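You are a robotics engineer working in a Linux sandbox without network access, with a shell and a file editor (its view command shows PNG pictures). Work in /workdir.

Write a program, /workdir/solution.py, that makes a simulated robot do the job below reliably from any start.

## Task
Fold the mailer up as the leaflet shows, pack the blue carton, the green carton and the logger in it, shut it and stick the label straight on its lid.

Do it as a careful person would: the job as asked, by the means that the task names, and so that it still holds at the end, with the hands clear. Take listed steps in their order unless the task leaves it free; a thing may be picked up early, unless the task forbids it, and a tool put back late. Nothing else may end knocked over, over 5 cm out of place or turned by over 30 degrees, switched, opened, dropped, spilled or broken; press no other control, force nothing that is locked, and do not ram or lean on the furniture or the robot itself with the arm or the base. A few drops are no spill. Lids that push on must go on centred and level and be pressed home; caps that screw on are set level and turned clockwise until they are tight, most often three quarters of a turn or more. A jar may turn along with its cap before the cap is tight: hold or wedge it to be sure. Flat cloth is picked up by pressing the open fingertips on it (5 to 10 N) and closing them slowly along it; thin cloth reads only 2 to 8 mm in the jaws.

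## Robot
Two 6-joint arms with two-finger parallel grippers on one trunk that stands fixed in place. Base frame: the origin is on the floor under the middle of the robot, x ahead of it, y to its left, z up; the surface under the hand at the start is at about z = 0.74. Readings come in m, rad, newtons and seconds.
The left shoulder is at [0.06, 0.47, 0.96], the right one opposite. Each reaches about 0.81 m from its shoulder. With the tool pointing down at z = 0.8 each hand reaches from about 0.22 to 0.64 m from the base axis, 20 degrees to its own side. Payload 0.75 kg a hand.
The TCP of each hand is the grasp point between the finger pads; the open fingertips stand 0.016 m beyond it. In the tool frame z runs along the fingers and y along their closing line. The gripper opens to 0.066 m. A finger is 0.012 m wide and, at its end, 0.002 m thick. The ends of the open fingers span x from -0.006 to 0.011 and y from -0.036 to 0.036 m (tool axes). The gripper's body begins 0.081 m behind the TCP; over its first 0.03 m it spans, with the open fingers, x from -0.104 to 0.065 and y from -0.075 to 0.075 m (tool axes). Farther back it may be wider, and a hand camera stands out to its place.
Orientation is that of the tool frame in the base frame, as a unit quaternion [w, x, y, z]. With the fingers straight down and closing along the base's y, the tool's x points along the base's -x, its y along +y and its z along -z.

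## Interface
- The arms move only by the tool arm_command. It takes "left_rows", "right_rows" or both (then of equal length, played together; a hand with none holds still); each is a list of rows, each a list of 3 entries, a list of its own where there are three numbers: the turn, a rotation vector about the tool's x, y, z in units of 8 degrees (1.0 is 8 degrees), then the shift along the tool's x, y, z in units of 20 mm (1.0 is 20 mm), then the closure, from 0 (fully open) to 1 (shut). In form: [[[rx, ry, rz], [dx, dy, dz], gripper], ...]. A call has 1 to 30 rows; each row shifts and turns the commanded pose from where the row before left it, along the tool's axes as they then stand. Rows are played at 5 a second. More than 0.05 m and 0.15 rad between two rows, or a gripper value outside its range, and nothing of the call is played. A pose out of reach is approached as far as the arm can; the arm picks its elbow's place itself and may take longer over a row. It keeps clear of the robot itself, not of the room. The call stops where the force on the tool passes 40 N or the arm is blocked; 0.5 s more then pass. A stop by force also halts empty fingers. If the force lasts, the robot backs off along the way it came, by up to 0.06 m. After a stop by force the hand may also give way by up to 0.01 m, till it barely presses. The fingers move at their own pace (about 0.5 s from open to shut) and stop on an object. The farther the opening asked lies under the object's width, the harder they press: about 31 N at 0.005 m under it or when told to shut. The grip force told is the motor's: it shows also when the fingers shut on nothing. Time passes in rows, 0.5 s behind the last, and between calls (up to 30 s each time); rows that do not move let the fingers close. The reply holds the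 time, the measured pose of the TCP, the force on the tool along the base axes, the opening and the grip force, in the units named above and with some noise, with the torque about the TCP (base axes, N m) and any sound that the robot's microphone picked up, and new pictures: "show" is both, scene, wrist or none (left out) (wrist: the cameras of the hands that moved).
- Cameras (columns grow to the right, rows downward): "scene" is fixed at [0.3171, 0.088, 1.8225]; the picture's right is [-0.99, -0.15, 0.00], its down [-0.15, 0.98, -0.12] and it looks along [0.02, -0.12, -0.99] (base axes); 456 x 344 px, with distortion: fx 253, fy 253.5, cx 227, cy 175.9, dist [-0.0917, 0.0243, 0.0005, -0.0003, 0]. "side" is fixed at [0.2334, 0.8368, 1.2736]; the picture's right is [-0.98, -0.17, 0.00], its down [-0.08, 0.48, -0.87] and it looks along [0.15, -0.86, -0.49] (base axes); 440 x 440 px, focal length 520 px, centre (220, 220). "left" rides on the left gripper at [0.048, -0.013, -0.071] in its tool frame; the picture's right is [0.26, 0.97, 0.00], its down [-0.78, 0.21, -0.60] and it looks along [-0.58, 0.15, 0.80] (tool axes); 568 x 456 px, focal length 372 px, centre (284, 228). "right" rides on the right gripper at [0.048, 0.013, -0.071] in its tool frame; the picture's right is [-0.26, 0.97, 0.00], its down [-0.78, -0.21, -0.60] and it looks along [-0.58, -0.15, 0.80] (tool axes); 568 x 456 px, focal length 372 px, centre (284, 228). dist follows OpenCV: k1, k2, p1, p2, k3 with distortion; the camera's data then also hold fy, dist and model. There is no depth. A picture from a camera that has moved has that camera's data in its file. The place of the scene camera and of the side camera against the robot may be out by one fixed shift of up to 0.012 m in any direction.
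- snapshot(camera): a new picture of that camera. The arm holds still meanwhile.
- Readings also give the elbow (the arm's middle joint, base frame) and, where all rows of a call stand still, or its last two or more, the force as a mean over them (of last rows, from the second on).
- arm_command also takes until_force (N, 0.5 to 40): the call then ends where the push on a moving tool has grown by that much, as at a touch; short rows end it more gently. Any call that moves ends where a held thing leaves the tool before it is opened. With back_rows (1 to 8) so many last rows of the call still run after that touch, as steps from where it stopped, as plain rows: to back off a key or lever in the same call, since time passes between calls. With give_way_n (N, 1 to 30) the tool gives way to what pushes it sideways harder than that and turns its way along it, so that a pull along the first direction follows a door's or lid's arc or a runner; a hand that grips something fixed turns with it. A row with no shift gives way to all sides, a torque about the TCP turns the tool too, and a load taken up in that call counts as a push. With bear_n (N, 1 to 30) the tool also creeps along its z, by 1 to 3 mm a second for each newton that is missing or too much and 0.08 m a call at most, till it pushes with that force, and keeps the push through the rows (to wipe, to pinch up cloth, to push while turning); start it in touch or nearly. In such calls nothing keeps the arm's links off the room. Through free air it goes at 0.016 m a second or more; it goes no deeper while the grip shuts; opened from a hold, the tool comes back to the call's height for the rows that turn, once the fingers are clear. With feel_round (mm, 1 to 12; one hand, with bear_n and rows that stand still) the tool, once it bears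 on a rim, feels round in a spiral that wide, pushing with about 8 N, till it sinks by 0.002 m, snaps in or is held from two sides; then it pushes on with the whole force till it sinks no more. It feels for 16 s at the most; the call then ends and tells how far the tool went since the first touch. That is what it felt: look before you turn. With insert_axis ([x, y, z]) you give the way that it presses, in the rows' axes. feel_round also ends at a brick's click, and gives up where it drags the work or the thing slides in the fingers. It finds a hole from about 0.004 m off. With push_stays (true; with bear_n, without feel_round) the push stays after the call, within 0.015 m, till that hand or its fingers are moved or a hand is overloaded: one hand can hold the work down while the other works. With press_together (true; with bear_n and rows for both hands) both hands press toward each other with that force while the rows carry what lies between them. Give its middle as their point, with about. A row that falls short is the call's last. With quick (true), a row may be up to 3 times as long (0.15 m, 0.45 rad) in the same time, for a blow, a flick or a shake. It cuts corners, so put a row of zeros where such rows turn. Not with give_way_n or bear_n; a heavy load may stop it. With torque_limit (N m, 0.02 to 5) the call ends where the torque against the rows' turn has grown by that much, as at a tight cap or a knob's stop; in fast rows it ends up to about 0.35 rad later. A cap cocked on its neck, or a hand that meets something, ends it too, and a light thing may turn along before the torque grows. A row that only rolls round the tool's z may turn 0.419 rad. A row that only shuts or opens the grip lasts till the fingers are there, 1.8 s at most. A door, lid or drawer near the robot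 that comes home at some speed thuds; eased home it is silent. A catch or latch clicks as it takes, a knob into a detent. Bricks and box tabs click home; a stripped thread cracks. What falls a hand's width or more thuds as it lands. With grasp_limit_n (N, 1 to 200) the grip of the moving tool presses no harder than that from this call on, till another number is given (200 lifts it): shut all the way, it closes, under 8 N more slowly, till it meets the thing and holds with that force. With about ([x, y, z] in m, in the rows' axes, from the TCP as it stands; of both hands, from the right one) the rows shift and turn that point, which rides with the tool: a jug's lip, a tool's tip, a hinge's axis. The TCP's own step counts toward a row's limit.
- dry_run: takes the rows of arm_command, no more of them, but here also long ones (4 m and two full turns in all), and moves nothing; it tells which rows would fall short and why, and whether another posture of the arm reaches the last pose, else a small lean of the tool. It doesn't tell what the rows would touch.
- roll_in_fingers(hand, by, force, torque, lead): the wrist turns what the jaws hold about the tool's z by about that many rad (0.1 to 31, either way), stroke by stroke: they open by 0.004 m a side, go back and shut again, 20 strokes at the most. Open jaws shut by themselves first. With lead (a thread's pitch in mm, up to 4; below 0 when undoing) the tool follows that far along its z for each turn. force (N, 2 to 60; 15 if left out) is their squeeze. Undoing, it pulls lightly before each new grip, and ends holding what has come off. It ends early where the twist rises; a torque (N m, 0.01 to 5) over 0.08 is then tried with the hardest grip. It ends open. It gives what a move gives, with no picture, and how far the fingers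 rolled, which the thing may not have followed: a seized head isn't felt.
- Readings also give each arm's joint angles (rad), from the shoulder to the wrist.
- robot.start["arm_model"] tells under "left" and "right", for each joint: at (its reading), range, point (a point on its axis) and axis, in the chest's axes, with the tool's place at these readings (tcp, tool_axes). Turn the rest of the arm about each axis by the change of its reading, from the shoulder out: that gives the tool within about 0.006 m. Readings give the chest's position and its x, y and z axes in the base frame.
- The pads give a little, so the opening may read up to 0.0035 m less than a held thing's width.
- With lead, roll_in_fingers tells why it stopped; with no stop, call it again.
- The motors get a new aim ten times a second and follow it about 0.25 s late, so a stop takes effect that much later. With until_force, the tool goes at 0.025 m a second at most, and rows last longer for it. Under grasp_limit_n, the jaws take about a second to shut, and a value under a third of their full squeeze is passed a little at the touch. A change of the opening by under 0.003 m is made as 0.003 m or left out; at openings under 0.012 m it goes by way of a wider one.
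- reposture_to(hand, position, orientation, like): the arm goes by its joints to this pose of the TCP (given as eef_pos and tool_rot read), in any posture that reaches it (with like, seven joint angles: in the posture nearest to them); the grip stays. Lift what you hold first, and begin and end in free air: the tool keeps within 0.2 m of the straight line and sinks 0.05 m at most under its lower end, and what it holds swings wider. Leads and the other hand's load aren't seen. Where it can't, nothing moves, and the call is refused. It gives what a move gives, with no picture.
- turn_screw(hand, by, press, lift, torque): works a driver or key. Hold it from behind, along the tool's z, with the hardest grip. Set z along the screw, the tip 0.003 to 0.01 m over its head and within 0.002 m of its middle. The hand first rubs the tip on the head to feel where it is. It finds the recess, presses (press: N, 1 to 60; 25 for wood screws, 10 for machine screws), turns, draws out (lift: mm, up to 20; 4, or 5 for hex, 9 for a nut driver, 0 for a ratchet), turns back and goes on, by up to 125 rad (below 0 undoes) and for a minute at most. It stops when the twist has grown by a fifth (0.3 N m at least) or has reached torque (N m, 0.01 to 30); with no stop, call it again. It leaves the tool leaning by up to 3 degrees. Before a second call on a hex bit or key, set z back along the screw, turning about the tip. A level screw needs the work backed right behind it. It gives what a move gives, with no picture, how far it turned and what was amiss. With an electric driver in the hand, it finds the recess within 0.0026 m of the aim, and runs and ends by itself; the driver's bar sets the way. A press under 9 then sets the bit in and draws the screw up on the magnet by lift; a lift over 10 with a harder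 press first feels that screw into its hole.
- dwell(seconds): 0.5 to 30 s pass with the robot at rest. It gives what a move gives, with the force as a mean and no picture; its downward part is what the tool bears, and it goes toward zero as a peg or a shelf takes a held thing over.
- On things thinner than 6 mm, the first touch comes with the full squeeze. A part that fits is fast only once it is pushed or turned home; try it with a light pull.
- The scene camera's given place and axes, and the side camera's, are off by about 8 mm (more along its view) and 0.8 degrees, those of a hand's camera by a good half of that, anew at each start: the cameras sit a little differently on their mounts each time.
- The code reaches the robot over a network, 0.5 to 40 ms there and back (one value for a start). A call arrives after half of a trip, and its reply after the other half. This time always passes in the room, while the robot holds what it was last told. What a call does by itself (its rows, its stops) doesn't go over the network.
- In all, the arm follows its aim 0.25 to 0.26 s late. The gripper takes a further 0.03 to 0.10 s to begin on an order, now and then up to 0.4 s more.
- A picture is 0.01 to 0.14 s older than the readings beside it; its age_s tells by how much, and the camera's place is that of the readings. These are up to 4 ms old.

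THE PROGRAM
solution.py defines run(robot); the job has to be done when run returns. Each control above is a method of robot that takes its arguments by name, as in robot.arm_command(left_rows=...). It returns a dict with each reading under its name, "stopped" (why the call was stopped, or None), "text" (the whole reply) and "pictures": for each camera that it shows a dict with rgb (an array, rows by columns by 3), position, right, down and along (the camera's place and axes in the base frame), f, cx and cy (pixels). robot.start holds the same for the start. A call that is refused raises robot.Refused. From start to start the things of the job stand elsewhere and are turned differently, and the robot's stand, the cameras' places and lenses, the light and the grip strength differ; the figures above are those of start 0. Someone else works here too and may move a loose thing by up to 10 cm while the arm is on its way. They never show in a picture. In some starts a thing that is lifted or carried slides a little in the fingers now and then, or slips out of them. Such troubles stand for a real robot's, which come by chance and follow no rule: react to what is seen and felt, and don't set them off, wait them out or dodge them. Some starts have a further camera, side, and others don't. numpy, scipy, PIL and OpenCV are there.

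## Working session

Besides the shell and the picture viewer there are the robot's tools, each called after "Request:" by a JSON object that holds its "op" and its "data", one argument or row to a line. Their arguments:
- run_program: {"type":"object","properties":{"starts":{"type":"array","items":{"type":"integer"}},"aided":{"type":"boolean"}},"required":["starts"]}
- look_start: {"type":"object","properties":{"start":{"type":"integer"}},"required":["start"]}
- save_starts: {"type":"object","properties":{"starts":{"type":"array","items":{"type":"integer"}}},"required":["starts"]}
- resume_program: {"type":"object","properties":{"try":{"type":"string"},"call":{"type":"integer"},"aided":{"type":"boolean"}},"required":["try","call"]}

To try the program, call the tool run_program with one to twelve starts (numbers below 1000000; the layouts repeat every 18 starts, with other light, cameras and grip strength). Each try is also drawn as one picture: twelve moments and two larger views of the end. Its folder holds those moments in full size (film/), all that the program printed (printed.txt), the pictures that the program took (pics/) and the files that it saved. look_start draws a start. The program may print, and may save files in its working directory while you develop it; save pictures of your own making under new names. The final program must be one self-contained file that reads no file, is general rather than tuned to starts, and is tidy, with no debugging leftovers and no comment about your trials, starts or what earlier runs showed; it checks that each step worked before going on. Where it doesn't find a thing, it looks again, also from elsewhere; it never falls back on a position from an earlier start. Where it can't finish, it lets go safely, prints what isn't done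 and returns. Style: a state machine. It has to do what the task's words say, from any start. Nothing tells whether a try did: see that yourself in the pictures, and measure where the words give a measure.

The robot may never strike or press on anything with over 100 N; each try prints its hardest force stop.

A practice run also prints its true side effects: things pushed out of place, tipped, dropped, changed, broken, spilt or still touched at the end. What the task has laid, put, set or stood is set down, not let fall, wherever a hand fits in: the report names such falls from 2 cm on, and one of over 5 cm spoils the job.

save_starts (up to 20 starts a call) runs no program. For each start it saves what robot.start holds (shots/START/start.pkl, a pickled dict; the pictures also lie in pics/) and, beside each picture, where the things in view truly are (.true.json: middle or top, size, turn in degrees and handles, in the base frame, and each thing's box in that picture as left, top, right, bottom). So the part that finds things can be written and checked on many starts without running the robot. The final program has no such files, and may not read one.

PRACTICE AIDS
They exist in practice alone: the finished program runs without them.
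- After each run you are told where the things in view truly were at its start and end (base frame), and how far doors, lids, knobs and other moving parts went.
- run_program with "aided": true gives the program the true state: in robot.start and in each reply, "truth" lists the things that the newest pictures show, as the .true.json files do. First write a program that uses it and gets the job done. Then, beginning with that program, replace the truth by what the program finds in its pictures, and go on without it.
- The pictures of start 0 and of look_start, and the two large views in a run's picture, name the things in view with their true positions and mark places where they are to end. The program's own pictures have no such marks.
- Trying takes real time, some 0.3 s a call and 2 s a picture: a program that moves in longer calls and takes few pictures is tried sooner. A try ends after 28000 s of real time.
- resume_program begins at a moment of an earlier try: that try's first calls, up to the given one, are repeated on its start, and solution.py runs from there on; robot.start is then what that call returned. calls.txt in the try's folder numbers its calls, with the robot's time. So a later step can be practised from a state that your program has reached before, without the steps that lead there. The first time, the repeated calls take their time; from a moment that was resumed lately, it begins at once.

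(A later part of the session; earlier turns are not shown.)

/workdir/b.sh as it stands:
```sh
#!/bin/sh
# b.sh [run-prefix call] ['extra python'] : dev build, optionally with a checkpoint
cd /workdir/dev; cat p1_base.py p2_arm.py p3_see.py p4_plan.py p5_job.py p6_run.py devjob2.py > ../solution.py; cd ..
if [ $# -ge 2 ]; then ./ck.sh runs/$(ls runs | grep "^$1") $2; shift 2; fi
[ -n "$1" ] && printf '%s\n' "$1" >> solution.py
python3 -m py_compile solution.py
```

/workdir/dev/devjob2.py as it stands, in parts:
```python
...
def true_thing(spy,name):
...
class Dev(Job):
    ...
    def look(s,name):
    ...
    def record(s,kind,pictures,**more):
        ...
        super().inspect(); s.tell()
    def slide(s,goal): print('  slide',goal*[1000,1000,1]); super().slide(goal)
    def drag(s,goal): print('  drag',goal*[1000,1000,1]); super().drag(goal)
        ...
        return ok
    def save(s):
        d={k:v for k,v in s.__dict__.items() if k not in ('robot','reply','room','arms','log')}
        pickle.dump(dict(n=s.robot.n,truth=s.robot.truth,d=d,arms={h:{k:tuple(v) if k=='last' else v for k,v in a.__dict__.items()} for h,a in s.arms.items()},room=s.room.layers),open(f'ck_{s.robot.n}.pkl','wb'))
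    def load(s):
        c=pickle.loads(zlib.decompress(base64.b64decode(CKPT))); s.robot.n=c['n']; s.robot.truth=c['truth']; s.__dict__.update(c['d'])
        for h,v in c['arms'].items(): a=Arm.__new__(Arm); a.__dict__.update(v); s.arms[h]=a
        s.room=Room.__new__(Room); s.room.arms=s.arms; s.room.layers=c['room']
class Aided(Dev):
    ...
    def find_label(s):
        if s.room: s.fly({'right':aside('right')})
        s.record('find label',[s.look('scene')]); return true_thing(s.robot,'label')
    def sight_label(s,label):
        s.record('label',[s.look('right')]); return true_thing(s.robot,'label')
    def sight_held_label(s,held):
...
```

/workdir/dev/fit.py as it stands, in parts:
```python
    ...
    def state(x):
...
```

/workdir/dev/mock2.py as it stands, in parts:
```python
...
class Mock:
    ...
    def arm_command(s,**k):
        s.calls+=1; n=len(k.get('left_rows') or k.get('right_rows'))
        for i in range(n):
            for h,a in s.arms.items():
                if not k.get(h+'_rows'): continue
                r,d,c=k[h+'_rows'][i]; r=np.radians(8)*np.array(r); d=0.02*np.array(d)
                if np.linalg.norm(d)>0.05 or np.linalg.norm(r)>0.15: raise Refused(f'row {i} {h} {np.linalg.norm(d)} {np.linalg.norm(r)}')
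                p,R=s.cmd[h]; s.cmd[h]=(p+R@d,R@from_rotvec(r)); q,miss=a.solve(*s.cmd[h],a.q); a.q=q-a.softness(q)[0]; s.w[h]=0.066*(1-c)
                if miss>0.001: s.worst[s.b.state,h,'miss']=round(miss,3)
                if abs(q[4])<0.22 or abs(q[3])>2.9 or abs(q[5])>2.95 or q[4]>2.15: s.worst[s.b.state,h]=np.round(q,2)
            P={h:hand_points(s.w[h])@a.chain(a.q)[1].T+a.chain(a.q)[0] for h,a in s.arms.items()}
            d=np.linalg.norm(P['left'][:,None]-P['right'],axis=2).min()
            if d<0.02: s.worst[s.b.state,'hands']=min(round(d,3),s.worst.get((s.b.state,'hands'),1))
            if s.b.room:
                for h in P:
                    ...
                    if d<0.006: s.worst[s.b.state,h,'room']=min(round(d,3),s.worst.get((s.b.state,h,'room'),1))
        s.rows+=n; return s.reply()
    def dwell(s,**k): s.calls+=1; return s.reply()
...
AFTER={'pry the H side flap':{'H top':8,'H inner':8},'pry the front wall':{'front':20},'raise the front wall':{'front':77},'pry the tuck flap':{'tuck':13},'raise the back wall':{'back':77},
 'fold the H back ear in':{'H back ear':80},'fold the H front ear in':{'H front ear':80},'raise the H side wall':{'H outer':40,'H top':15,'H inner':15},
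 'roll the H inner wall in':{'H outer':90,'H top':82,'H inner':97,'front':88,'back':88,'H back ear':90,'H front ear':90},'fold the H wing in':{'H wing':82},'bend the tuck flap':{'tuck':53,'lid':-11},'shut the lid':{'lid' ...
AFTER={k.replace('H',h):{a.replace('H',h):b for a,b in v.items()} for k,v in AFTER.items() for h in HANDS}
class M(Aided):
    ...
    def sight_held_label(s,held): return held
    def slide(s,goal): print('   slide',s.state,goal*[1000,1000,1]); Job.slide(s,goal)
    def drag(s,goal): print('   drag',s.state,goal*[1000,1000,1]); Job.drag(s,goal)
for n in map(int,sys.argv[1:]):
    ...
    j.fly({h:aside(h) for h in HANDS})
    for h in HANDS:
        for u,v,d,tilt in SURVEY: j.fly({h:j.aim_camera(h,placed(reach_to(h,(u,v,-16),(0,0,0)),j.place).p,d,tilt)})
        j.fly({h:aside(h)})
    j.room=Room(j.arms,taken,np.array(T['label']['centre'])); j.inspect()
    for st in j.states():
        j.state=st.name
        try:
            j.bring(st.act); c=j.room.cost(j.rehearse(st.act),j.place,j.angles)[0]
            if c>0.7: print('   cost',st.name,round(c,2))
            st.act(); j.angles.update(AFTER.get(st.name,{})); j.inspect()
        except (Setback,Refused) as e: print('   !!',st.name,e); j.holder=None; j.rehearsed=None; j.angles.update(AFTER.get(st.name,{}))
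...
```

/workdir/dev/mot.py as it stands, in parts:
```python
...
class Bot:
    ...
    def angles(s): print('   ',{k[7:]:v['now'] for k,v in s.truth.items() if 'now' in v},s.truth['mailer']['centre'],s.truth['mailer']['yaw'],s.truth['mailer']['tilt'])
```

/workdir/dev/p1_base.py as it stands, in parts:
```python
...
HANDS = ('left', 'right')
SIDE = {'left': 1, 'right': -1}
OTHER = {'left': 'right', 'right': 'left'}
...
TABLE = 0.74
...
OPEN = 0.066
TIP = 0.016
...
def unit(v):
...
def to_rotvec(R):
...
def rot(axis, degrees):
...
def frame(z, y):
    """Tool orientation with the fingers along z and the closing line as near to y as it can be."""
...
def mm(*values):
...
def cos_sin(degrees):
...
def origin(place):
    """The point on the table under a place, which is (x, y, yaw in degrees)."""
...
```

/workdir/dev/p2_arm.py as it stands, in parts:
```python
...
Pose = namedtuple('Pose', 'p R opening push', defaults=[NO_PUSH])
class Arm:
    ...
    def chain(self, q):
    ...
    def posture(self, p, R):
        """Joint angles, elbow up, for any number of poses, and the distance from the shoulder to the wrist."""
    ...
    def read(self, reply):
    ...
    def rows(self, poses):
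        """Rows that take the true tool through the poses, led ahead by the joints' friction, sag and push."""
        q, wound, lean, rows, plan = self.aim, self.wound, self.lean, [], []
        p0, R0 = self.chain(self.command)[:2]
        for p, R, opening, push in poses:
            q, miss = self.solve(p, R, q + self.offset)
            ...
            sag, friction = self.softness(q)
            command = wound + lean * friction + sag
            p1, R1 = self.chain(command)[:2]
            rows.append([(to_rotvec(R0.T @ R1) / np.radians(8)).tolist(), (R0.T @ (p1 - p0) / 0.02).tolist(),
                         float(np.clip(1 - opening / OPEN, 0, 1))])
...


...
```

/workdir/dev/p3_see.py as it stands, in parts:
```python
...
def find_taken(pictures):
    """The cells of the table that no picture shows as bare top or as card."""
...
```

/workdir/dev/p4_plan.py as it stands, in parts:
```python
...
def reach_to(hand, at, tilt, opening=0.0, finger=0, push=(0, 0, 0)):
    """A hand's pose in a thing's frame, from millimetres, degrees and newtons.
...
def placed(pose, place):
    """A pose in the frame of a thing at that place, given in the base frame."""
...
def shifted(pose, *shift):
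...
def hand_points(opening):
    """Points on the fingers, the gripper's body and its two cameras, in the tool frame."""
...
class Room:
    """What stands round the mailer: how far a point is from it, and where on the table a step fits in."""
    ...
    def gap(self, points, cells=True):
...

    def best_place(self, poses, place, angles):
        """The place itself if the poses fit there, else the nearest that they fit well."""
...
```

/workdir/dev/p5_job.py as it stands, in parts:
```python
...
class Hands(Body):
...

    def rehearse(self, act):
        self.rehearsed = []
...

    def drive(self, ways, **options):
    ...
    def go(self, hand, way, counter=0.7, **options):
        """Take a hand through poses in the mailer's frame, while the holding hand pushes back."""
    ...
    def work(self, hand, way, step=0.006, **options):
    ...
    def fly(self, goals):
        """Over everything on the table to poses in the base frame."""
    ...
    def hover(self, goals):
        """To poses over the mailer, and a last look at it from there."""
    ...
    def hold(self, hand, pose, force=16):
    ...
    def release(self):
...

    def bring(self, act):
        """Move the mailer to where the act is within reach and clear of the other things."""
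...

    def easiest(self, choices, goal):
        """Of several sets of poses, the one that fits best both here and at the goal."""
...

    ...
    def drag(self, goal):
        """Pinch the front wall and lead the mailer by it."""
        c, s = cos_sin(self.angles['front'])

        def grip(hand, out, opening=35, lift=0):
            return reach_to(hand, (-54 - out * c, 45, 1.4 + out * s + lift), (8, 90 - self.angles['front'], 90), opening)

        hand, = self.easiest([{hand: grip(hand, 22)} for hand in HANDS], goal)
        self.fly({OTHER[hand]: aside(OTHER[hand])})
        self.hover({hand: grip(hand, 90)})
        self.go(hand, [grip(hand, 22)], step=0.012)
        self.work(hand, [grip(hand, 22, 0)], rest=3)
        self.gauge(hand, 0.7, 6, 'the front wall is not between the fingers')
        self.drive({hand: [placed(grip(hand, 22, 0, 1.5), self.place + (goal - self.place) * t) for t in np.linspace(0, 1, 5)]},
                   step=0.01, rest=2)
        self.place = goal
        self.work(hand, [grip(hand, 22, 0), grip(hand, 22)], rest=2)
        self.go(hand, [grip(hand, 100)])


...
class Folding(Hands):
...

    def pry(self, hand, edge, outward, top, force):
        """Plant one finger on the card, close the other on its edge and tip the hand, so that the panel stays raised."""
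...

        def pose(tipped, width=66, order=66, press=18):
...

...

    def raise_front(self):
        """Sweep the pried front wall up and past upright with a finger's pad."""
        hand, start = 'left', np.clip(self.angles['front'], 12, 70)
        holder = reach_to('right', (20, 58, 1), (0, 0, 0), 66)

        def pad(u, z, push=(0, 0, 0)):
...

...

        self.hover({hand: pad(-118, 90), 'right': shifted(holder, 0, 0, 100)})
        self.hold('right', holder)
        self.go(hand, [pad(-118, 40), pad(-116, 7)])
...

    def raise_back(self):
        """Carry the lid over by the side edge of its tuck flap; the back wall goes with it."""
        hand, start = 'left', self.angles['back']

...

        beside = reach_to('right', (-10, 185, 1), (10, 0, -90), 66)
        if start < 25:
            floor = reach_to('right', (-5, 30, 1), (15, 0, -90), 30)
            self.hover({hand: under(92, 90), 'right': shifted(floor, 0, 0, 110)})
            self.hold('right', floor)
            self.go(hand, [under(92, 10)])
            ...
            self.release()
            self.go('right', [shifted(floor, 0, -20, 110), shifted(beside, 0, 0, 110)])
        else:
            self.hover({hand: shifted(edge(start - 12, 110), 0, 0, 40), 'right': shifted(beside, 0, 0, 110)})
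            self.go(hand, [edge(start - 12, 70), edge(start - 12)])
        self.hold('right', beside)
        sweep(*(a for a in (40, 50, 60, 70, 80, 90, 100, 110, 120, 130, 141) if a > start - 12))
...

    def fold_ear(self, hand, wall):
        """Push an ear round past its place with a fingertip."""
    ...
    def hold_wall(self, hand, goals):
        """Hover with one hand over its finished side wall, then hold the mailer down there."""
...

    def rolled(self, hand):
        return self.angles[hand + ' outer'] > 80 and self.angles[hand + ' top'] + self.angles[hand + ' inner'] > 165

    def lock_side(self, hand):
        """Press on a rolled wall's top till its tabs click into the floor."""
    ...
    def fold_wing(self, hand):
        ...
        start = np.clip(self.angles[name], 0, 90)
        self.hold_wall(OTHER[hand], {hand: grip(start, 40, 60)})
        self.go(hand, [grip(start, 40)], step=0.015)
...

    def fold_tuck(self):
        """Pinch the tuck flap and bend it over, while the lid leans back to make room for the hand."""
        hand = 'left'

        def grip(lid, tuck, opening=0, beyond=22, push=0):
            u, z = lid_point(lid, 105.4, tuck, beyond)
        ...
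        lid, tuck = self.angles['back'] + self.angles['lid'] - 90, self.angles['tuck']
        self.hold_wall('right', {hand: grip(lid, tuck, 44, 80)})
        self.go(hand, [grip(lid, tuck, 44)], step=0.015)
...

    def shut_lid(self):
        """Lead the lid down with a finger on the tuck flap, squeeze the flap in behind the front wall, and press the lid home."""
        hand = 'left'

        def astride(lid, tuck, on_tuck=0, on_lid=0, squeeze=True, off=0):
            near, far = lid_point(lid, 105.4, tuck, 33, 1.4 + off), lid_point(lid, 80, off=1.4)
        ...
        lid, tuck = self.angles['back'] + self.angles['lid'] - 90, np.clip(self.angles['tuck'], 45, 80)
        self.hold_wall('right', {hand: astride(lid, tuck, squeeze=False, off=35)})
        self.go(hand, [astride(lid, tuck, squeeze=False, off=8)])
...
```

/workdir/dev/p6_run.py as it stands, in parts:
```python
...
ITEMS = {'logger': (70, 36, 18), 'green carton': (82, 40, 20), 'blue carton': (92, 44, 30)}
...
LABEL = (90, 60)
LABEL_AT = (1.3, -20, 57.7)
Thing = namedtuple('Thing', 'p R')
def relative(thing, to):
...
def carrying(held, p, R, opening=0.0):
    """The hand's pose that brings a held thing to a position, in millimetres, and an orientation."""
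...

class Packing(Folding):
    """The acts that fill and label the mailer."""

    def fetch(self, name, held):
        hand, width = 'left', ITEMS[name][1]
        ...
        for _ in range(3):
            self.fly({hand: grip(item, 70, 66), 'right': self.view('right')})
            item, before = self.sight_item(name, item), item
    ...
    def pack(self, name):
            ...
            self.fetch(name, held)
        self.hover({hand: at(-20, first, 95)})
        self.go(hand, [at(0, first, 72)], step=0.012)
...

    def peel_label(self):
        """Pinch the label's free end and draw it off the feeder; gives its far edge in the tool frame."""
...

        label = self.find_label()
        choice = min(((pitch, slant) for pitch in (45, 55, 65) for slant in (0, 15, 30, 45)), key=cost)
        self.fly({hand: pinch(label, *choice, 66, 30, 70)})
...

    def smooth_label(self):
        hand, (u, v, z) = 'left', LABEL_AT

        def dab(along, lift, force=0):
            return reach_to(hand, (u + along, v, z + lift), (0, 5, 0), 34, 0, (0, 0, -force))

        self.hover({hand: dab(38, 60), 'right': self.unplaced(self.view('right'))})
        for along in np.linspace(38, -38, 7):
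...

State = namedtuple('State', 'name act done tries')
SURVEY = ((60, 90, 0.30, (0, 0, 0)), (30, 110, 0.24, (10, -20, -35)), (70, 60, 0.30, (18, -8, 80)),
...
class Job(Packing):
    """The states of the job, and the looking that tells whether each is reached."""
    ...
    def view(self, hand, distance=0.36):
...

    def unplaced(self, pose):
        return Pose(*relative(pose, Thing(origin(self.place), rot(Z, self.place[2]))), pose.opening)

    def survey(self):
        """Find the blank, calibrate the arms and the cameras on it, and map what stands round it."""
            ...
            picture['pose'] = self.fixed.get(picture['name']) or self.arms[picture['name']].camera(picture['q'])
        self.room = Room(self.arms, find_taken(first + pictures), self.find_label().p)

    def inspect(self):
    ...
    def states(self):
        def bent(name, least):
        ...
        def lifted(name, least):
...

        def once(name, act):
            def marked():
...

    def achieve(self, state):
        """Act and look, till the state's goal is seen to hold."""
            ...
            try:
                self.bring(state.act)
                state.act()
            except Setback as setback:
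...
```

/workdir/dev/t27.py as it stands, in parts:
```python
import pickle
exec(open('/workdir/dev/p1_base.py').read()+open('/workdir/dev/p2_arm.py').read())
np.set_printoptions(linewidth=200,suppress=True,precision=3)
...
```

```bash
cd /workdir; sed 's/^    for h in HANDS:$/    np.set_printoptions(precision=3); print([(a.q,a.aim,a.command,m.arms[h].q) for h,a in j.arms.items()],m.worst)\n    for h in HANDS:/' dev/mock2.py > /tmp/m.py; python3 /tmp/m.py 17 2>&1 | head -8; python3 -c "
import pickle
s=pickle.load(open('/workdir/shots/17/start.pkl','rb')); print(s['right_joint angles'],s['left_joint angles'],s['arm_model']['right']['range'])"
```

```text
start 17 [340.  48.   0.]
[(array([ 1.296, -0.205,  1.977, -0.002,  1.367, -0.105]), array([ 1.294, -0.197,  1.97 , -0.   ,  1.369, -0.103]), array([ 1.299, -0.221,  1.977, -0.004,  1.364, -0.106]), array([ 1.296, -0.205,  1.977, -0.002,  1.367, -0.105])), (array([ 1.296, -0.205,  1.977, -0.002,  1.367, -0.105]), array([ 1.294, -0.197,  1.97 ,  0.   ,  1.369, -0.103]), array([ 1.298, -0.221,  1.977, -0.004,  1.364, -0.107]), array([ 1.296, -0.205,  1.977, -0.002,  1.367, -0.105]))] {}
Traceback (most recent call last):
  File "/tmp/m.py", line 60, in <module>
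    for u,v,d,tilt in SURVEY: j.fly({h:j.aim_camera(h,placed(reach_to(h,(u,v,-16),(0,0,0)),j.place).p,d,tilt)})
                              ~~~~~^^^^^^^^^^^^^^^^^^^^^^^^^^^^^^^^^^^^^^^^^^^^^^^^^^^^^^^^^^^^^^^^^^^^^^^^^^^^
  File "/workdir/solution.py", line 784, in fly
    if not self.travel(goals, height):
[1.122, 0.651, 0.0, 0.97, 0.002, 1.541, 1.117] [0.653, -0.112, 0.0, 1.658, 0.0, 1.609, 0.651] [[-3.05433, 3.05433], [-1.81514, 1.22173], [0.0, 0.0], [0.03491, 3.10669], [-3.05433, 3.05433], [-1.8326, 2.19911], [-3.05433, 3.05433]]
```

```bash
cd /workdir; sed 's/^        s.rows+=n; return s.reply()/        np.set_printoptions(precision=3); print(s.calls,n,s.b.arms["right"].aim,s.arms["right"].q,s.worst); s.rows+=n; return s.reply()/' dev/mock2.py > /tmp/m.py; python3 /tmp/m.py 17 2>&1 | grep -v '^ ' | tail -8
```

```text
4 26 [ 1.294 -0.197  1.97   0.     1.369 -0.103] [ 1.296 -0.205  1.977 -0.002  1.367 -0.105] {}
5 19 [ 1.294 -0.197  1.97   0.     1.369 -0.103] [ 1.296 -0.205  1.977 -0.002  1.367 -0.105] {}
6 20 [ 1.294 -0.197  1.97   0.     1.369 -0.103] [ 1.296 -0.205  1.977 -0.002  1.367 -0.105] {}
7 18 [ 1.294 -0.197  1.97   0.     1.369 -0.103] [ 1.296 -0.205  1.977 -0.002  1.367 -0.105] {}
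8 18 [ 1.294 -0.197  1.97   0.     1.369 -0.103] [1.032 0.644 1.036 0.001 1.477 1.039] {}
9 10 [1.036 0.62  1.055 0.001 1.468 1.035] [0.773 0.833 0.902 0.366 1.564 1.325] {}
Traceback (most recent call last):
Refused: row 0 right 0.05231798153381304 0.04700280699479668
```

```bash
cd /workdir; python3 - <<'EOF'
s=open('/workdir/dev/p2_arm.py').read()
s=s.replace("""        q, wound, lean, rows, plan = self.aim, self.wound, self.lean, [], []
        p0, R0 = self.chain(self.command)[:2]
""","""        q, wound, lean, command, rows, plan = self.aim, self.wound, self.lean, self.command, [], []
        p0, R0 = self.chain(command)[:2]
""")
s=s.replace("""            command = wound + lean * friction + sag
            p1, R1 = self.chain(command)[:2]
""","""            ahead = wound + lean * friction + sag
            p1, R1 = self.chain(ahead)[:2]
            excess = max(1.0, np.linalg.norm(p1 - p0) / 0.046, np.linalg.norm(to_rotvec(R0.T @ R1)) / 0.14)
            command = command + (ahead - command) / excess
            p1, R1 = self.chain(command)[:2]
""")
open('/workdir/dev/p2_arm.py','w').write(s)
EOF
./b.sh; python3 dev/mock2.py 17 2>&1 | tail -40
```

```text
start 17 [340.  48.   0.]
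   slide pry the front wall [370.  50.   0.]
   slide raise the front wall [370.  50. -20.]
   drag pry the tuck flap [330.  70.  20.]
   drag raise the back wall [330.  80.  10.]
   drag fold the left back ear in [420.  40.   0.]
   drag raise the left side wall [420.  10. -10.]
   drag raise the right side wall [420. 100.   0.]
   drag roll the left inner wall in [450. -10. -10.]
   drag roll the right inner wall in [410. 100.  10.]
   drag fold the right wing in [350.  -0.   0.]
   drag shut the lid [390. 120.   0.]
   slide stick the label on [440. 100.  10.]
   !! stick the label on the right hand cannot reach [0.4 0.1 0.9]
   374 calls 3821 rows 25 s
   near limit ('pry the tuck flap', 'right', 'room') 0.002
   near limit ('raise the back wall', 'right', 'room') 0.001
   near limit ('fold the left back ear in', 'right', 'room') 0.003
   near limit ('roll the left inner wall in', 'right', 'room') 0.005
   near limit ('pack the logger', 'hands') 0.003
   near limit ('pack the green carton', 'hands') 0.006
   near limit ('pack the blue carton', 'hands') 0.017
   near limit ('smooth the label', 'hands') 0.018
```

```bash
cd /workdir; python3 - <<'EOF'
s=open('/workdir/dev/mock2.py').read()
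i=s.index("    for st in j.states():")
s=s[:i]+'''    P=np.stack(np.meshgrid(np.arange(0.31,0.47,0.02),np.arange(-0.04,0.13,0.04),[-20,0,20],indexing='ij'),-1)
    for st in j.states():
        poses=j.rehearse(st.act); out=[]
        for x in (0.33,0.36,0.39,0.42):
            pl=np.array([x,0.045,0]); Q=[(h,placed(p,pl)) for h,p in poses]
            pts=np.vstack([hand_points(p.opening)@p.R.T+p.p for _,p in Q]); 
            q={h:j.arms[h].posture(np.array([p.p for k,p in Q if k==h]),np.array([p.R for k,p in Q if k==h])) for h in HANDS if any(k==h for k,_ in Q)}
            out.append('%3d %3d '%(j.room.gap(pts,False).min()*1000,j.room.gap(pts).min()*1000)+' '.join('%s%3d/%2d'%(h[0],v[1].max()*1000,v[0][:,4].min()*100) for h,v in q.items()).ljust(18))
        print(st.name[:26].ljust(26),'|'.join(out)); j.angles.update(AFTER.get(st.name,{}))
'''
open('/tmp/m.py','w').write(s)
EOF
python3 /tmp/m.py 17
```

```text
start 17 [340.  48.   0.]
pry the left side flap      77  20 l461/57           |107  17 l480/62           |137   4 l499/68           |167   4 l519/74           
pry the right side flap     77  35 r536/71           |107  31 r552/76           |137  29 r569/81           |167  25 r587/87           
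pry the front wall          -7  -7 l480/66           | 10  10 l501/69           | 39  39 l522/73           | 68  68 l545/77           
raise the front wall       -17 -17 l365/12 r550/109  |  1   1 l386/16 r567/116  | 28  28 l408/22 r584/125  | 54  54 l432/27 r603/138  
pry the tuck flap          216  39 l647/79           |246   9 l671/87           |276   0 l696/99           |306   0 l721/116          
raise the back wall         54   2 l563/83 r511/54   | 84   0 l590/89 r528/60   | 96   0 l618/94 r545/66   |121   0 l646/100 r563/72  
fold the left back ear in   32  22 l385/25 r457/69   | 52  22 l403/30 r471/71   | 78  22 l422/36 r486/73   | 99  22 l444/41 r502/76   
fold the left front ear in  14  14 l397/54 r457/69   | 17  17 l415/59 r471/71   | 43  43 l435/64 r486/73   | 73  46 l457/70 r502/76   
fold the right back ear in  32  20 l380/50 r461/34   | 52  19 l397/51 r476/40   | 78  17 l414/52 r493/45   | 99  17 l433/55 r510/51   
fold the right front ear i  14  14 l380/50 r472/66   | 17  17 l397/51 r487/71   | 43  43 l414/52 r505/76   | 73  60 l433/55 r523/81   
raise the left side wall    47   0 l366/34 r540/102  | 76   0 l385/39 r554/107  |104   0 l406/44 r570/114  |133   0 l428/49 r587/122  
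raise the right side wall   47   0 l464/79 r437/38   | 76   0 l481/84 r454/43   |104   0 l499/88 r471/48   |133   0 l518/94 r490/53   
roll the left inner wall i  18  13 l414/ 8 r441/46   | 39  10 l426/12 r460/51   | 56   9 l439/17 r479/56   | 83   0 l455/22 r500/62   
lock the left side wall     37  37 l387/54           | 62  62 l405/57           | 88  88 l424/60           |117  84 l444/65           
roll the right inner wall   18   4 l320/51 r499/17   | 39   4 l344/55 r508/21   | 56   2 l369/59 r520/27   | 83   2 l394/64 r532/32   
lock the right side wall    37  37 r460/69           | 62  62 r475/73           | 88  88 r492/77           |117 114 r509/81           
pack the logger              7   7 l514/90           | 26  26 l527/92           | 54  54 l542/96           | 77  77 l557/101          
pack the green carton        7   7 l487/77           | 28  28 l500/80           | 54  54 l515/83           | 77  77 l531/87           
pack the blue carton         7   7 l449/72           | 36  36 l464/74           | 54  54 l480/77           | 82  82 l497/81           
fold the left wing in       44  44 l519/85 r383/44   | 74  74 l537/89 r403/49   |104  70 l556/94 r424/54   |134  67 l576/99 r447/60   
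fold the right wing in      44  44 l320/51 r592/98   | 74  50 l344/55 r608/103  |104  45 l369/59 r624/108  |134  45 l394/64 r642/115  
bend the tuck flap          44  44 l486/49 r383/44   | 74  74 l503/45 r403/49   |104  70 l522/42 r424/54   |125  67 l541/39 r447/60   
shut the lid                -8  -8 l565/62 r383/44   |  7   7 l586/59 r403/49   | 24  24 l607/57 r424/54   | 37  37 l629/54 r447/60   
stick the label on         -25 -25 l515/90 r508/107  |-14 -14 l537/93 r515/104  | -5  -5 l559/96 r523/101  |  9   9 l582/99 r532/99   
smooth the label            38  38 l544/102 r444/116 | 63  63 l561/106 r457/118 | 89  89 l578/110 r472/120 |119 119 l597/115 r488/123 
```

```bash
cd /workdir; python3 - <<'EOF'
def sub(f,*pairs):
    s=open(f).read()
    for a,b in zip(pairs[::2],pairs[1::2]):
        assert s.count(a)==1,(f,a,s.count(a)); s=s.replace(a,b)
    open(f,'w').write(s)
open('/workdir/dev/sub.py','w').write('''def sub(f,*pairs):
    f='/workdir/dev/'+f; s=open(f).read()
    for a,b in zip(pairs[::2],pairs[1::2]):
        assert s.count(a)==1,(f,a,s.count(a)); s=s.replace(a,b)
    open(f,'w').write(s)
def between(f,a,b,new):
    f='/workdir/dev/'+f; s=open(f).read(); i=s.index(a); j=s.index(b,i) if b else len(s); open(f,'w').write(s[:i]+new+s[j:])
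''')
exec(open('/workdir/dev/sub.py').read())
between('p4_plan.py','    def best_place',None,'''    def choose(self, rehearsals, place, angles):
        """Which of the rehearsed acts to do, and where: in this place if one fits, else in the nearest that fits well."""
        here = [self.cost(poses, place, angles)[0] + 10 * (place[0] < 0.3) for poses in rehearsals]
        if min(here) < 0.6:
            return np.argmin(here), place
        places = np.stack(np.meshgrid(np.arange(0.31, 0.47, 0.01), np.arange(-0.1, 0.17, 0.01), np.arange(-40, 41, 10)), -1).reshape(-1, 3)
        costs = np.array([np.concatenate([self.cost(poses, part, angles) for part in np.array_split(places, 16)]) for poses in rehearsals])
        if min(here) < costs.min() + 0.25:
            return np.argmin(here), place
        way = np.linalg.norm((places - place) / [0.1, 0.1, 60], axis=1)
        k, i = np.unravel_index(np.argmin(4 * costs + 0.4 * way + np.abs(places[:, 2]) / 60), costs.shape)
        return k, places[i]


''')
between('p5_job.py','    def bring(self','    def easiest','''    def bring(self, acts):
        """Choose one of the acts, and move the mailer to where that is within reach and clear of the other things."""
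        for _ in range(4):
            k, goal = self.room.choose([self.rehearse(act) for act in acts], self.place, self.angles)
            if goal is self.place:
                break
            (self.drag if self.angles['front'] > 55 and self.angles['lid'] < 60 else self.slide)(goal)
            self.inspect()
        return acts[k]

''')
sub('p5_job.py',
"def pry(self, hand, edge, outward, top, force):","def pry(self, edge, outward, top, force, hand):",
"def raise_front(self):","def raise_front(self, hand):","hand, start = 'left', np.clip(self.angles['front'], 12, 70)\n        holder = reach_to('right',","other, start = OTHER[hand], np.clip(self.angles['front'], 12, 70)\n        holder = reach_to(other,",
"self.hover({hand: pad(-118, 90), 'right': shifted(holder, 0, 0, 100)})\n        self.hold('right', holder)","self.hover({hand: pad(-118, 90), other: shifted(holder, 0, 0, 100)})\n        self.hold(other, holder)",
"def raise_back(self):","def raise_back(self, hand):","hand, start = 'left', self.angles['back']","other, start = OTHER[hand], self.angles['back']",
"beside = reach_to('right',","beside = reach_to(other,","floor = reach_to('right',","floor = reach_to(other,","'right': shifted(floor, 0, 0, 110)})\n            self.hold('right', floor)","other: shifted(floor, 0, 0, 110)})\n            self.hold(other, floor)",
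"self.go('right', [shifted(floor, 0, -20, 110)","self.go(other, [shifted(floor, 0, 20 * SIDE[other], 110)","'right': shifted(beside, 0, 0, 110)})","other: shifted(beside, 0, 0, 110)})","self.hold('right', beside)","self.hold(other, beside)",
"def fold_ear(self, hand, wall):","def fold_ear(self, wall, hand):",
"def fold_tuck(self):","def fold_tuck(self, hand):","room for the hand.\"\"\"\n        hand = 'left'\n\n","room for the hand.\"\"\"\n","self.hold_wall('right', {hand: grip(","self.hold_wall(OTHER[hand], {hand: grip(",
"def shut_lid(self):","def shut_lid(self, hand):","press the lid home.\"\"\"\n        hand = 'left'\n\n","press the lid home.\"\"\"\n","self.hold_wall('right', {hand: astride(","self.hold_wall(OTHER[hand], {hand: astride(",
"""        c, s = cos_sin(self.angles['front'])

        def grip(hand, out, opening=35, lift=0):
            return reach_to(hand, (-54 - out * c, 45, 1.4 + out * s + lift), (8, 90 - self.angles['front'], 90), opening)

        hand, = self.easiest([{hand: grip(hand, 22)} for hand in HANDS], goal)
""","""        c, s = cos_sin(self.angles['front'])
        low = 38 if all(map(self.rolled, HANDS)) else 22

        def grip(hand, out=0, opening=35, lift=0):
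            at = (-54 - (low + out) * c, 45, 1.4 + (low + out) * s + lift)
            return reach_to(hand, at, (8, 90 - self.angles['front'], 90), opening)

        hand, = self.easiest([{hand: grip(hand)} for hand in HANDS], goal)
""","""        self.hover({hand: grip(hand, 90)})
        self.go(hand, [grip(hand, 22)], step=0.012)
        self.work(hand, [grip(hand, 22, 0)], rest=3)""","""        self.hover({hand: grip(hand, 65)})
        self.go(hand, [grip(hand)], step=0.012)
        self.work(hand, [grip(hand, 0, 0)], rest=3)""","grip(hand, 22, 0, 1.5)","grip(hand, 0, 0, 1.5)","""[grip(hand, 22, 0), grip(hand, 22)], rest=2)
        self.go(hand, [grip(hand, 100)])""","""[grip(hand, 0, 0), grip(hand)], rest=2)
        self.go(hand, [grip(hand, 75)])""",
"""    def rolled(self, hand):
        return self.angles[hand + ' outer'] > 80 and self.angles[hand + ' top'] + self.angles[hand + ' inner'] > 165

""","","    def rehearse(self","""    def rolled(self, hand):
        return self.angles[hand + ' outer'] > 80 and self.angles[hand + ' top'] + self.angles[hand + ' inner'] > 165

    def rehearse(self""")
between('p6_run.py','    def peel_label','    def smooth_label','''    def peel_label(self, grip):
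        """Pinch the label's free end and draw it off the feeder."""
        hand = 'right'
        self.fly({hand: pinch_label(self.label, *grip, 66, 30, 70)})
        self.sight_label()
        self.drive({hand: [pinch_label(self.label, *grip, back=30)]}, step=0.01)
        self.drive({hand: [pinch_label(self.label, *grip)]}, step=0.006)
        self.drive({hand: [pinch_label(self.label, *grip, 0, up=6)]}, touching=True, rest=4)
        self.drive({hand: [pinch_label(self.label, *grip, 0, up=up) for up in (12, 28, 55, 100)]}, step=0.006, touching=True)

    def label_grip(self):
        """The least pitch and slant at which the hand gets at the label."""
        def cost(grip):
            poses = [pinch_label(self.label, *grip, back=back, up=up) for back, up in ((0, 0), (30, 0), (0, 100))]
            ease = self.room.cost([('right', shifted(pose, 0, 0, -1000 * TABLE)) for pose in poses], np.zeros(3), cells=False)[0]
            return max(ease, 0.3) + sum(grip) / 300

        return min(((pitch, slant) for pitch in (45, 55, 65) for slant in (0, 15, 30, 45)), key=cost)

    def stick_label(self):
        """Set the label's far edge on the lid, lay the rest down, and draw the finger out from under it."""
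        hand, other, pitch, grip = 'right', 'left', 48, self.label_grip()
        (u, v, z), (c, s), tip = LABEL_AT, cos_sin(pitch), rot(Y, grip[0])
        held = relative(Thing(mm(-29, 0, 0) + tip @ mm(29 + LABEL[0] / 2, 0, 0), tip), pinch_label(Thing(np.zeros(3), np.eye(3)), *grip))

        def edge(lift, ahead=0, opening=0):
            at = np.array([u + LABEL[0] / 2 + ahead, v, z + lift]) + opening / 2 * np.array([s, 0, c])
            return carrying(held, at, rot(Y, pitch), opening)

        def laid(height, back=0, opening=0):
            free = 1000 * (held.p - mm(2.3, 0, TIP * 1000)) @ held.R[:, 0]
            height = min(height, free * s)
            run = np.sqrt(free ** 2 - height ** 2) - 0.35 * height * (1 - height / (free * s))
            return edge(height - free * s, free * c - run - back, opening)

        def press(lift):
            return reach_to(other, (u + 33, v, z + lift), (25, -15, 0), 30)

        if self.rehearsed is None:
            self.peel_label(grip)
        self.hover({hand: edge(30), other: self.watch(other, (u + 20, v, z + 15), 0.27)})
        for lift in (8, 4):
            if self.rehearsed is None:
                held = self.sight_held_label(held)
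            self.go(hand, [edge(lift)], step=0.006)
        self.work(hand, [edge(0)] + [laid(height) for height in (48, 40, 30, 20, 12, 7)], step=0.002)
        self.go(other, [press(60)])
        self.hold(other, press(0), 6)
        self.work(hand, [laid(7, 0, 14)], rest=2)
        self.work(hand, [laid(7, 30, 14)], step=0.003)
        self.go(hand, [shifted(laid(7, 35, 14), 0, 0, 50)])
        self.release()

''')
sub('p6_run.py',"class Packing(Folding):",'''def pinch_label(label, pitch, slant, opening=30, back=0, up=0):
    """The hand at the label's near end, pitched down and slanted in the plane of its pads, so that it does not twist it."""
    tip = rot(Y, pitch)
    R = frame(tip @ rot(Z, -slant) @ X, -tip @ Z)
    at = mm(-29 - back, 8 * (slant > 0), up) - R @ mm(2.3, 0, TIP * 1000)
    return Pose(label.p + label.R @ at, label.R @ R, opening / 1000)


class Packing(Folding):''',
"    def fetch(self, name, held):",'''    def watch(self, hand, at, distance):
        """A pose in the mailer's frame from which the hand's camera looks at a point from the side."""
        R = reach_to(hand, at, (20, 0, 80)).R
        mount = self.arms[hand].mount
        return Pose(mm(*at) - R @ (mount[0] @ unit([0, -0.25, 1]) * distance + mount[1]), R, OPEN)

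    def fetch(self, name, held):''',
"self.fly({hand: grip(item, 70, 66), 'right': self.view('right')})","self.fly({hand: grip(item, 70, 66)})",
"self.hover({hand: at(-20, first, 95)})","self.hover({hand: at(-20, first, 95), 'right': self.watch('right', (0, first, 60), 0.33)})",
"def smooth_label(self):\n        hand, (u, v, z) = 'left', LABEL_AT\n","def smooth_label(self, hand):\n        u, v, z = LABEL_AT\n",
"(u + along, v, z + lift), (0, 5, 0), 34","(u + along, SIDE[hand] * v, z + lift), (0, 5, 0), 34",
"self.hover({hand: dab(38, 60), 'right': self.unplaced(self.view('right'))})","self.hover({hand: dab(38, 60), OTHER[hand]: self.watch(OTHER[hand], LABEL_AT, 0.36)})",
"""    def unplaced(self, pose):
        return Pose(*relative(pose, Thing(origin(self.place), rot(Z, self.place[2]))), pose.opening)

""","",
"self.room = Room(self.arms, find_taken(first + pictures), self.find_label().p)","self.find_label()\n        self.room = Room(self.arms, find_taken(first + pictures), self.label.p)",
"'name act done tries'","'name acts done tries'",
"""                self.bring(state.act)
                state.act()""","                self.bring(state.acts)()")
between('p6_run.py','        def once(name','    def achieve','''        def once(name, acts):
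            def marked(act):
                act()
                if self.rehearsed is None:
                    self.finished.add(name)
            return State(name, [partial(marked, act) for act in acts], lambda: name in self.finished, 2)

        def either(act, *arguments):
            return [partial(act, *arguments, hand) for hand in HANDS]

        states = [State(f'pry the {hand} side flap', [partial(self.pry, (0, 210.6), (0, 1), 36, 10, hand)], lifted(hand + ' inner', 7), 4)
                  for hand in HANDS]
        states += [State('pry the front wall', either(self.pry, (-108.8, 75), (-1, 0), 38, 10), bent('front', 12), 4),
                   State('raise the front wall', either(self.raise_front), bent('front', 68), 3),
                   State('pry the tuck flap', either(self.pry, (263, 40), (1, 0), 32, 11), lifted('tuck', 7), 4),
                   State('raise the back wall', either(self.raise_back), bent('back', 68), 3)]
        states += [State(f'fold the {hand} {wall} ear in', [partial(self.fold_ear, wall, hand)], bent(f'{hand} {wall} ear', 70), 3)
                   for hand in HANDS for wall in ('back', 'front')]
        states += [State(f'raise the {hand} side wall', [partial(self.raise_side, hand)], bent(hand + ' outer', 25), 3)
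                   for hand in HANDS[::-1]]
        for hand in HANDS:
            states += [State(f'roll the {hand} inner wall in', [partial(self.roll_side, hand)], partial(self.rolled, hand), 3),
                       once(f'lock the {hand} side wall', [partial(self.lock_side, hand)])]
        states += [State(f'pack the {name}', [partial(self.pack, name)], partial(self.packed, name), 4) for name in ITEMS]
        states += [State(f'fold the {hand} wing in', [partial(self.fold_wing, hand)], bent(hand + ' wing', 74), 3) for hand in HANDS]
        return states + [
            State('bend the tuck flap', either(self.fold_tuck), bent('tuck', 42), 3),
            State('shut the lid', either(self.shut_lid), lambda: self.angles['lid'] > 85 and self.angles['tuck'] > 80, 3),
            State('stick the label on', [self.stick_label], self.labelled, 2),
            once('smooth the label', either(self.smooth_label))]

''')
sub('devjob2.py',"s.record('find label',[s.look('scene')]); return true_thing(s.robot,'label')","s.record('find label',[s.look('scene')]); s.label=true_thing(s.robot,'label')",
"def sight_label(s,label):\n        s.record('label',[s.look('right')]); return true","def sight_label(s):\n        s.record('label',[s.look('right')]); s.label=true",
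"    def slide(s,goal)","    def bring(s,acts):\n        act=super().bring(acts)\n        if len(acts)>1: print('  by',HANDS[acts.index(act)])\n        return act\n    def slide(s,goal)",
"""    def save(s):
        d={k:v for""","""    def save(s):
        d={k:tuple(v) if k=='label' else v for""","s.__dict__.update(c['d'])","s.__dict__.update(c['d']); s.label=Thing(*s.label)")
sub('mock2.py',"j.bring(st.act); c=j.room.cost(j.rehearse(st.act),j.place,j.angles)[0]","act=Job.bring(j,st.acts); c=j.room.cost(j.rehearse(act),j.place,j.angles)[0]","st.act(); j.angles","act(); j.angles",
"j.room=Room(","j.find_label(); j.room=Room(","print('   slide',s.state,goal*[1000,1000,1]);","print(' s:'+s.state.replace('the ','')[:14],np.round(goal*[100,100,1]).astype(int),end='');","print('   drag',s.state,goal*[1000,1000,1]);","print(' d:'+s.state.replace('the ','')[:16],np.round(goal*[100,100,1]).astype(int),end='');")
EOF
./b.sh; (python3 dev/mock2.py 17 0 1 2 > /tmp/a.txt 2>&1 &  python3 dev/mock2.py 3 4 5 6 > /tmp/b.txt 2>&1; wait); cat /tmp/a.txt /tmp/b.txt
```

```text
start 17 [340.  48.   0.]
 s:pry front wall [37  5  0] s:raise front wa [ 37   5 -20] d:pry tuck flap [33  7 20] d:raise back wall [33  8 10] d:fold left back e [42  4  0] d:raise right side [45  4 10] d:raise left side  [45 -2  0] d:roll right inner [41 10 10] d:fold right wing  [35  0  0] d:shut lid [39 12  0] s:stick label on [40  3 10] s:smooth label [39  6  0]   384 calls 3919 rows 21 s
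   near limit ('pry the tuck flap', 'right', 'room') 0.002
   near limit ('raise the back wall', 'right', 'room') 0.001
   near limit ('fold the left back ear in', 'right', 'room') 0.003
   near limit ('pack the logger', 'hands') 0.008
   near limit ('pack the green carton', 'hands') 0.006
   near limit ('pack the blue carton', 'hands') 0.011
   near limit ('stick the label on', 'hands') 0.005
start 0 [334. -28. -24.]
 s:pry left side  [33 -3  0] s:pry right side [32  1  0] s:pry front wall [37  1  0] s:raise front wa [ 37   1 -20] d:pry tuck flap [38  1 40] d:raise back wall [31  1  0] d:fold left back e [39 -1  0] d:fold right back  [44  2 10] d:raise right side [46  4 20] d:raise left side  [46 -4  0] d:roll right inner [39  9 10] d:fold right wing  [35  0  0] d:shut lid [39 12  0] s:stick label on [40  3 10] s:smooth label [39  6  0]   402 calls 4121 rows 23 s
   near limit ('pry the left side flap', 'right', 'room') 0.0
   near limit ('raise the back wall', 'left', 'room') -0.007
   near limit ('fold the left back ear in', 'left', 'room') -0.006
   near limit ('pack the logger', 'hands') 0.008
   near limit ('pack the green carton', 'hands') 0.007
   near limit ('pack the blue carton', 'hands') 0.005
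   near limit ('stick the label on', 'hands') 0.006
start 1 [327.  29. -38.]
 s:pry left side  [33  3  0] s:pry front wall [37  3  0] s:raise front wa [ 37   3 -20] d:pry tuck flap [ 33  -7 -20] d:fold left back e [37 -6  0] d:fold right back  [42 -4  0] d:raise right side [44  0  0] d:roll left inner  [46 -6  0] d:roll right inner [46 -1 10] d:pack logger [43  4  0] d:fold left wing i [42  6  0] d:fold right wing  [36 -1  0] d:shut lid [39 12  0] s:stick label on [40  3 10] s:smooth label [39  6  0]   403 calls 4117 rows 22 s
   near limit ('pry the tuck flap', 'left', 'room') 0.003
   near limit ('fold the left back ear in', 'hands') 0.017
   near limit ('fold the left back ear in', 'left', 'room') 0.005
   near limit ('pack the green carton', 'hands') 0.005
   near limit ('pack the blue carton', 'hands') 0.01
   near limit ('stick the label on', 'right', 'room') 0.006
   near limit ('stick the label on', 'hands') 0.005
start 2 [353.  70.  -2.]
 s:pry front wall [37  7  0] s:raise front wa [40 10  0] d:pry tuck flap [33 14 10] d:raise back wall [31 12  0] d:fold left back e [43  6  0] d:raise right side [40 10  0] d:raise left side  [39  4  0] d:roll left inner  [ 46   1 -10] d:roll right inner [41 10 10] d:fold right wing  [35  0  0] d:shut lid [39 12  0] s:stick label on [40  3 10] s:smooth label [39  6  0]   394 calls 4065 rows 21 s
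   near limit ('pry the tuck flap', 'right', 'room') 0.0
   near limit ('pry the tuck flap', 'hands') 0.011
   near limit ('raise the back wall', 'left', 'room') -0.005
   near limit ('fold the left back ear in', 'left', 'room') -0.007
   near limit ('pack the logger', 'hands') 0.008
   near limit ('pack the green carton', 'hands') 0.006
   near limit ('pack the blue carton', 'hands') 0.011
   near limit ('stick the label on', 'hands') 0.006
start 3 [365. -15. -27.]
 s:pry front wall [37 -1  0] s:raise front wa [ 39  -7 -10] d:pry tuck flap [ 34  -9 -20] d:raise back wall [31 -5  0] d:fold left back e [35 -8  0] d:fold right back  [41 -2  0] d:raise right side [39  1  0] d:raise left side  [36 -4  0] d:roll left inner  [46 -6  0] d:roll right inner [46  6  0] d:fold left wing i [44  8  0] d:fold right wing  [36 -1  0] d:shut lid [39 12  0] s:stick label on [40  3 10] s:smooth label [39  6  0]   405 calls 4141 rows 23 s
   near limit ('raise the back wall', 'left', 'room') -0.011
   near limit ('fold the left back ear in', 'hands') 0.008
   near limit ('fold the left back ear in', 'left', 'room') -0.005
   near limit ('fold the right back ear in', 'left', 'room') 0.006
   near limit ('pack the green carton', 'hands') 0.007
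   near limit ('pack the blue carton', 'hands') 0.01
   near limit ('stick the label on', 'hands') 0.006
start 4 [324. -40. -36.]
 s:pry left side  [32 -1  0] s:pry right side [ 35   1 -20] d:pry tuck flap [ 36  -5 -30] d:raise back wall [31 -1  0] d:fold left back e [39 -1  0] d:fold right back  [45  1  0] d:raise right side [45  2 10] d:raise left side  [46 -5  0] d:roll right inner [46 -1 10] d:pack logger [43  4  0] d:fold left wing i [42  6  0] d:fold right wing  [36 -1  0] d:shut lid [39 12  0] s:stick label on [40  7  0]   402 calls 4094 rows 22 s
   near limit ('pry the left side flap', 'right') [0.9 0.5 2.  0.3 0.2 0.9]
   near limit ('pry the left side flap', 'right', 'room') -0.002
   near limit ('raise the back wall', 'left', 'room') -0.009
   near limit ('fold the left back ear in', 'left', 'room') -0.006
   near limit ('pack the green carton', 'hands') 0.004
   near limit ('pack the blue carton', 'hands') 0.01
   near limit ('stick the label on', 'hands') 0.01
start 5 [283.  15.   0.]
 s:pry left side  [32  1  0] s:pry front wall [37  1  0] s:raise front wa [ 37   1 -20] d:pry tuck flap [ 33  -7 -20] d:raise back wall [31 -7  0] d:fold left front  [37 -4  0] d:fold right back  [42 -1  0] d:raise right side [43  1 10] d:raise left side  [46 -2  0] d:roll right inner [46 -1 10] d:pack logger [43  4  0] d:fold left wing i [42  6  0] d:fold right wing  [36 -1  0] d:shut lid [39 12  0] s:stick label on [40  3 10] s:smooth label [39  6  0]   411 calls 4147 rows 23 s
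   near limit ('pry the tuck flap', 'left', 'room') 0.003
   near limit ('raise the back wall', 'left', 'room') -0.005
   near limit ('raise the back wall', 'hands') 0.018
   near limit ('fold the left front ear in', 'hands') 0.008
   near limit ('fold the left front ear in', 'left', 'room') -0.006
   near limit ('pack the logger', 'left', 'room') -0.022
   near limit ('pack the logger', 'hands') 0.018
   near limit ('pack the green carton', 'hands') 0.005
   near limit ('pack the blue carton', 'hands') 0.01
   near limit ('stick the label on', 'hands') 0.006
start 6 [331.  71.   0.]
 s:pry front wall [37  7  0] s:raise front wa [38  8 10] d:pry tuck flap [32 12 10] d:raise back wall [31 12  0] d:fold left back e [43  6  0] d:fold right back  [44  6 10] d:raise right side [34 13  0] d:raise left side  [38  4  0] d:roll left inner  [ 45   0 -10] d:roll right inner [35 13 10] d:fold right wing  [32  2  0] d:shut lid [39 12  0] s:stick label on [40  3 10] s:smooth label [39  6  0]   400 calls 4087 rows 22 s
   near limit ('pry the tuck flap', 'left', 'room') -0.006
   near limit ('raise the back wall', 'left', 'room') -0.006
   near limit ('fold the left back ear in', 'left', 'room') -0.007
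   near limit ('raise the right side wall', 'left', 'room') -0.005
   near limit ('raise the left side wall', 'left', 'room') -0.001
   near limit ('roll the left inner wall in', 'right', 'room') 0.001
   near limit ('pack the logger', 'hands') 0.006
   near limit ('pack the green carton', 'hands') 0.004
   near limit ('pack the blue carton', 'hands') 0.006
   near limit ('stick the label on', 'hands') 0.005
```

```bash
cd /workdir; sed "s/^            if d<0.02: s.worst/            if d<0.02 and i%3==0: print('\\\\n',s.b.state,s.calls,i,n,round(d,3),[np.round(1000*a.chain(a.q)[0]) for a in s.arms.values()],[f.name for f in __import__('traceback').extract_stack()[1:5]],end='')\n            if d<0.02: s.worst/" dev/mock2.py > /tmp/m.py; python3 /tmp/m.py 3 2>&1 | cut -c1-200 | head -40
```

```text
start 3 [365. -15. -27.]
 s:pry front wall [37 -1  0] s:raise front wa [ 39  -7 -10] d:pry tuck flap [ 34  -9 -20] d:raise back wall [31 -5  0] d:fold left back e [35 -8  0]
 fold the left back ear in 113 9 15 0.019 [array([233.,  -6., 965.]), array([ 141., -185., 1007.])] ['bring', 'drag', 'drag', 'hover'] d:fold right back  [41 -2  0] d:raise right side [39  1  0] d:rai
 pack the green carton 276 21 28 0.015 [array([436.,  82., 996.]), array([428., -75., 999.])] ['pack', 'hover', 'fly', 'travel']
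 pack the green carton 282 3 28 0.009 [array([431.,  46., 988.]), array([ 429.,  -76., 1007.])] ['inspect', 'inspect', 'fly', 'travel']
 pack the blue carton 289 21 28 0.01 [array([431., 108., 998.]), array([428., -50., 997.])] ['pack', 'hover', 'fly', 'travel']
 pack the blue carton 295 3 28 0.012 [array([ 431.,   95., 1012.]), array([430., -48., 996.])] ['inspect', 'inspect', 'fly', 'travel'] d:fold left wing i [44  8  0] d:fold right wing  [36 -1  0] d:shu
 stick the label on 377 15 19 0.007 [array([383., 118., 964.]), array([416.,  -6., 929.])] ['stick_label', 'hover', 'fly', 'travel']
 stick the label on 377 18 19 0.007 [array([387., 113., 960.]), array([387.,  22., 886.])] ['stick_label', 'hover', 'fly', 'travel']
 stick the label on 378 0 4 0.006 [array([387., 113., 960.]), array([387.,  22., 883.])] ['stick_label', 'go', 'drive', 'move']
 stick the label on 378 3 4 0.016 [array([387., 113., 960.]), array([387.,  22., 866.])] ['stick_label', 'go', 'drive', 'move']
 stick the label on 379 0 1 0.016 [array([387., 113., 960.]), array([387.,  22., 864.])] ['stick_label', 'go', 'drive', 'move']
 stick the label on 380 0 30 0.016 [array([387., 113., 960.]), array([387.,  22., 863.])] ['stick_label', 'work', 'go', 'drive']
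 stick the label on 380 3 30 0.017 [array([387., 113., 960.]), array([385.,  22., 858.])] ['stick_label', 'work', 'go', 'drive']
 stick the label on 380 6 30 0.014 [array([387., 113., 960.]), array([382.,  21., 854.])] ['stick_label', 'work', 'go', 'drive']
 stick the label on 380 9 30 0.01 [array([387., 113., 960.]), array([380.,  21., 849.])] ['stick_label', 'work', 'go', 'drive']
 stick the label on 380 12 30 0.007 [array([387., 113., 960.]), array([378.,  20., 845.])] ['stick_label', 'work', 'go', 'drive']
 stick the label on 380 15 30 0.009 [array([387., 113., 960.]), array([375.,  20., 840.])] ['stick_label', 'work', 'go', 'drive']
 stick the label on 380 18 30 0.012 [array([387., 113., 960.]), array([373.,  20., 835.])] ['stick_label', 'work', 'go', 'drive']
 stick the label on 380 21 30 0.015 [array([387., 113., 960.]), array([371.,  19., 830.])] ['stick_label', 'work', 'go', 'drive']
 stick the label on 380 24 30 0.016 [array([387., 113., 960.]), array([369.,  19., 825.])] ['stick_label', 'work', 'go', 'drive']
 stick the label on 380 27 30 0.018 [array([387., 113., 960.]), array([368.,  19., 820.])] ['stick_label', 'work', 'go', 'drive']
 stick the label on 382 0 13 0.019 [array([390., 107., 953.]), array([365.,  18., 813.])] ['stick_label', 'go', 'drive', 'move']
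 stick the label on 382 3 13 0.015 [array([403.,  86., 931.]), array([365.,  18., 813.])] ['stick_label', 'go', 'drive', 'move'] s:smooth label [39  6  0]   405 calls 4141 rows 21 s
   near limit ('raise the back wall', 'left', 'room') -0.011
   near limit ('fold the left back ear in', 'hands') 0.008
   near limit ('fold the left back ear in', 'left', 'room') -0.005
   near limit ('fold the right back ear in', 'left', 'room') 0.006
   near limit ('pack the green carton', 'hands') 0.007
   near limit ('pack the blue carton', 'hands') 0.01
   near limit ('stick the label on', 'hands') 0.006
```

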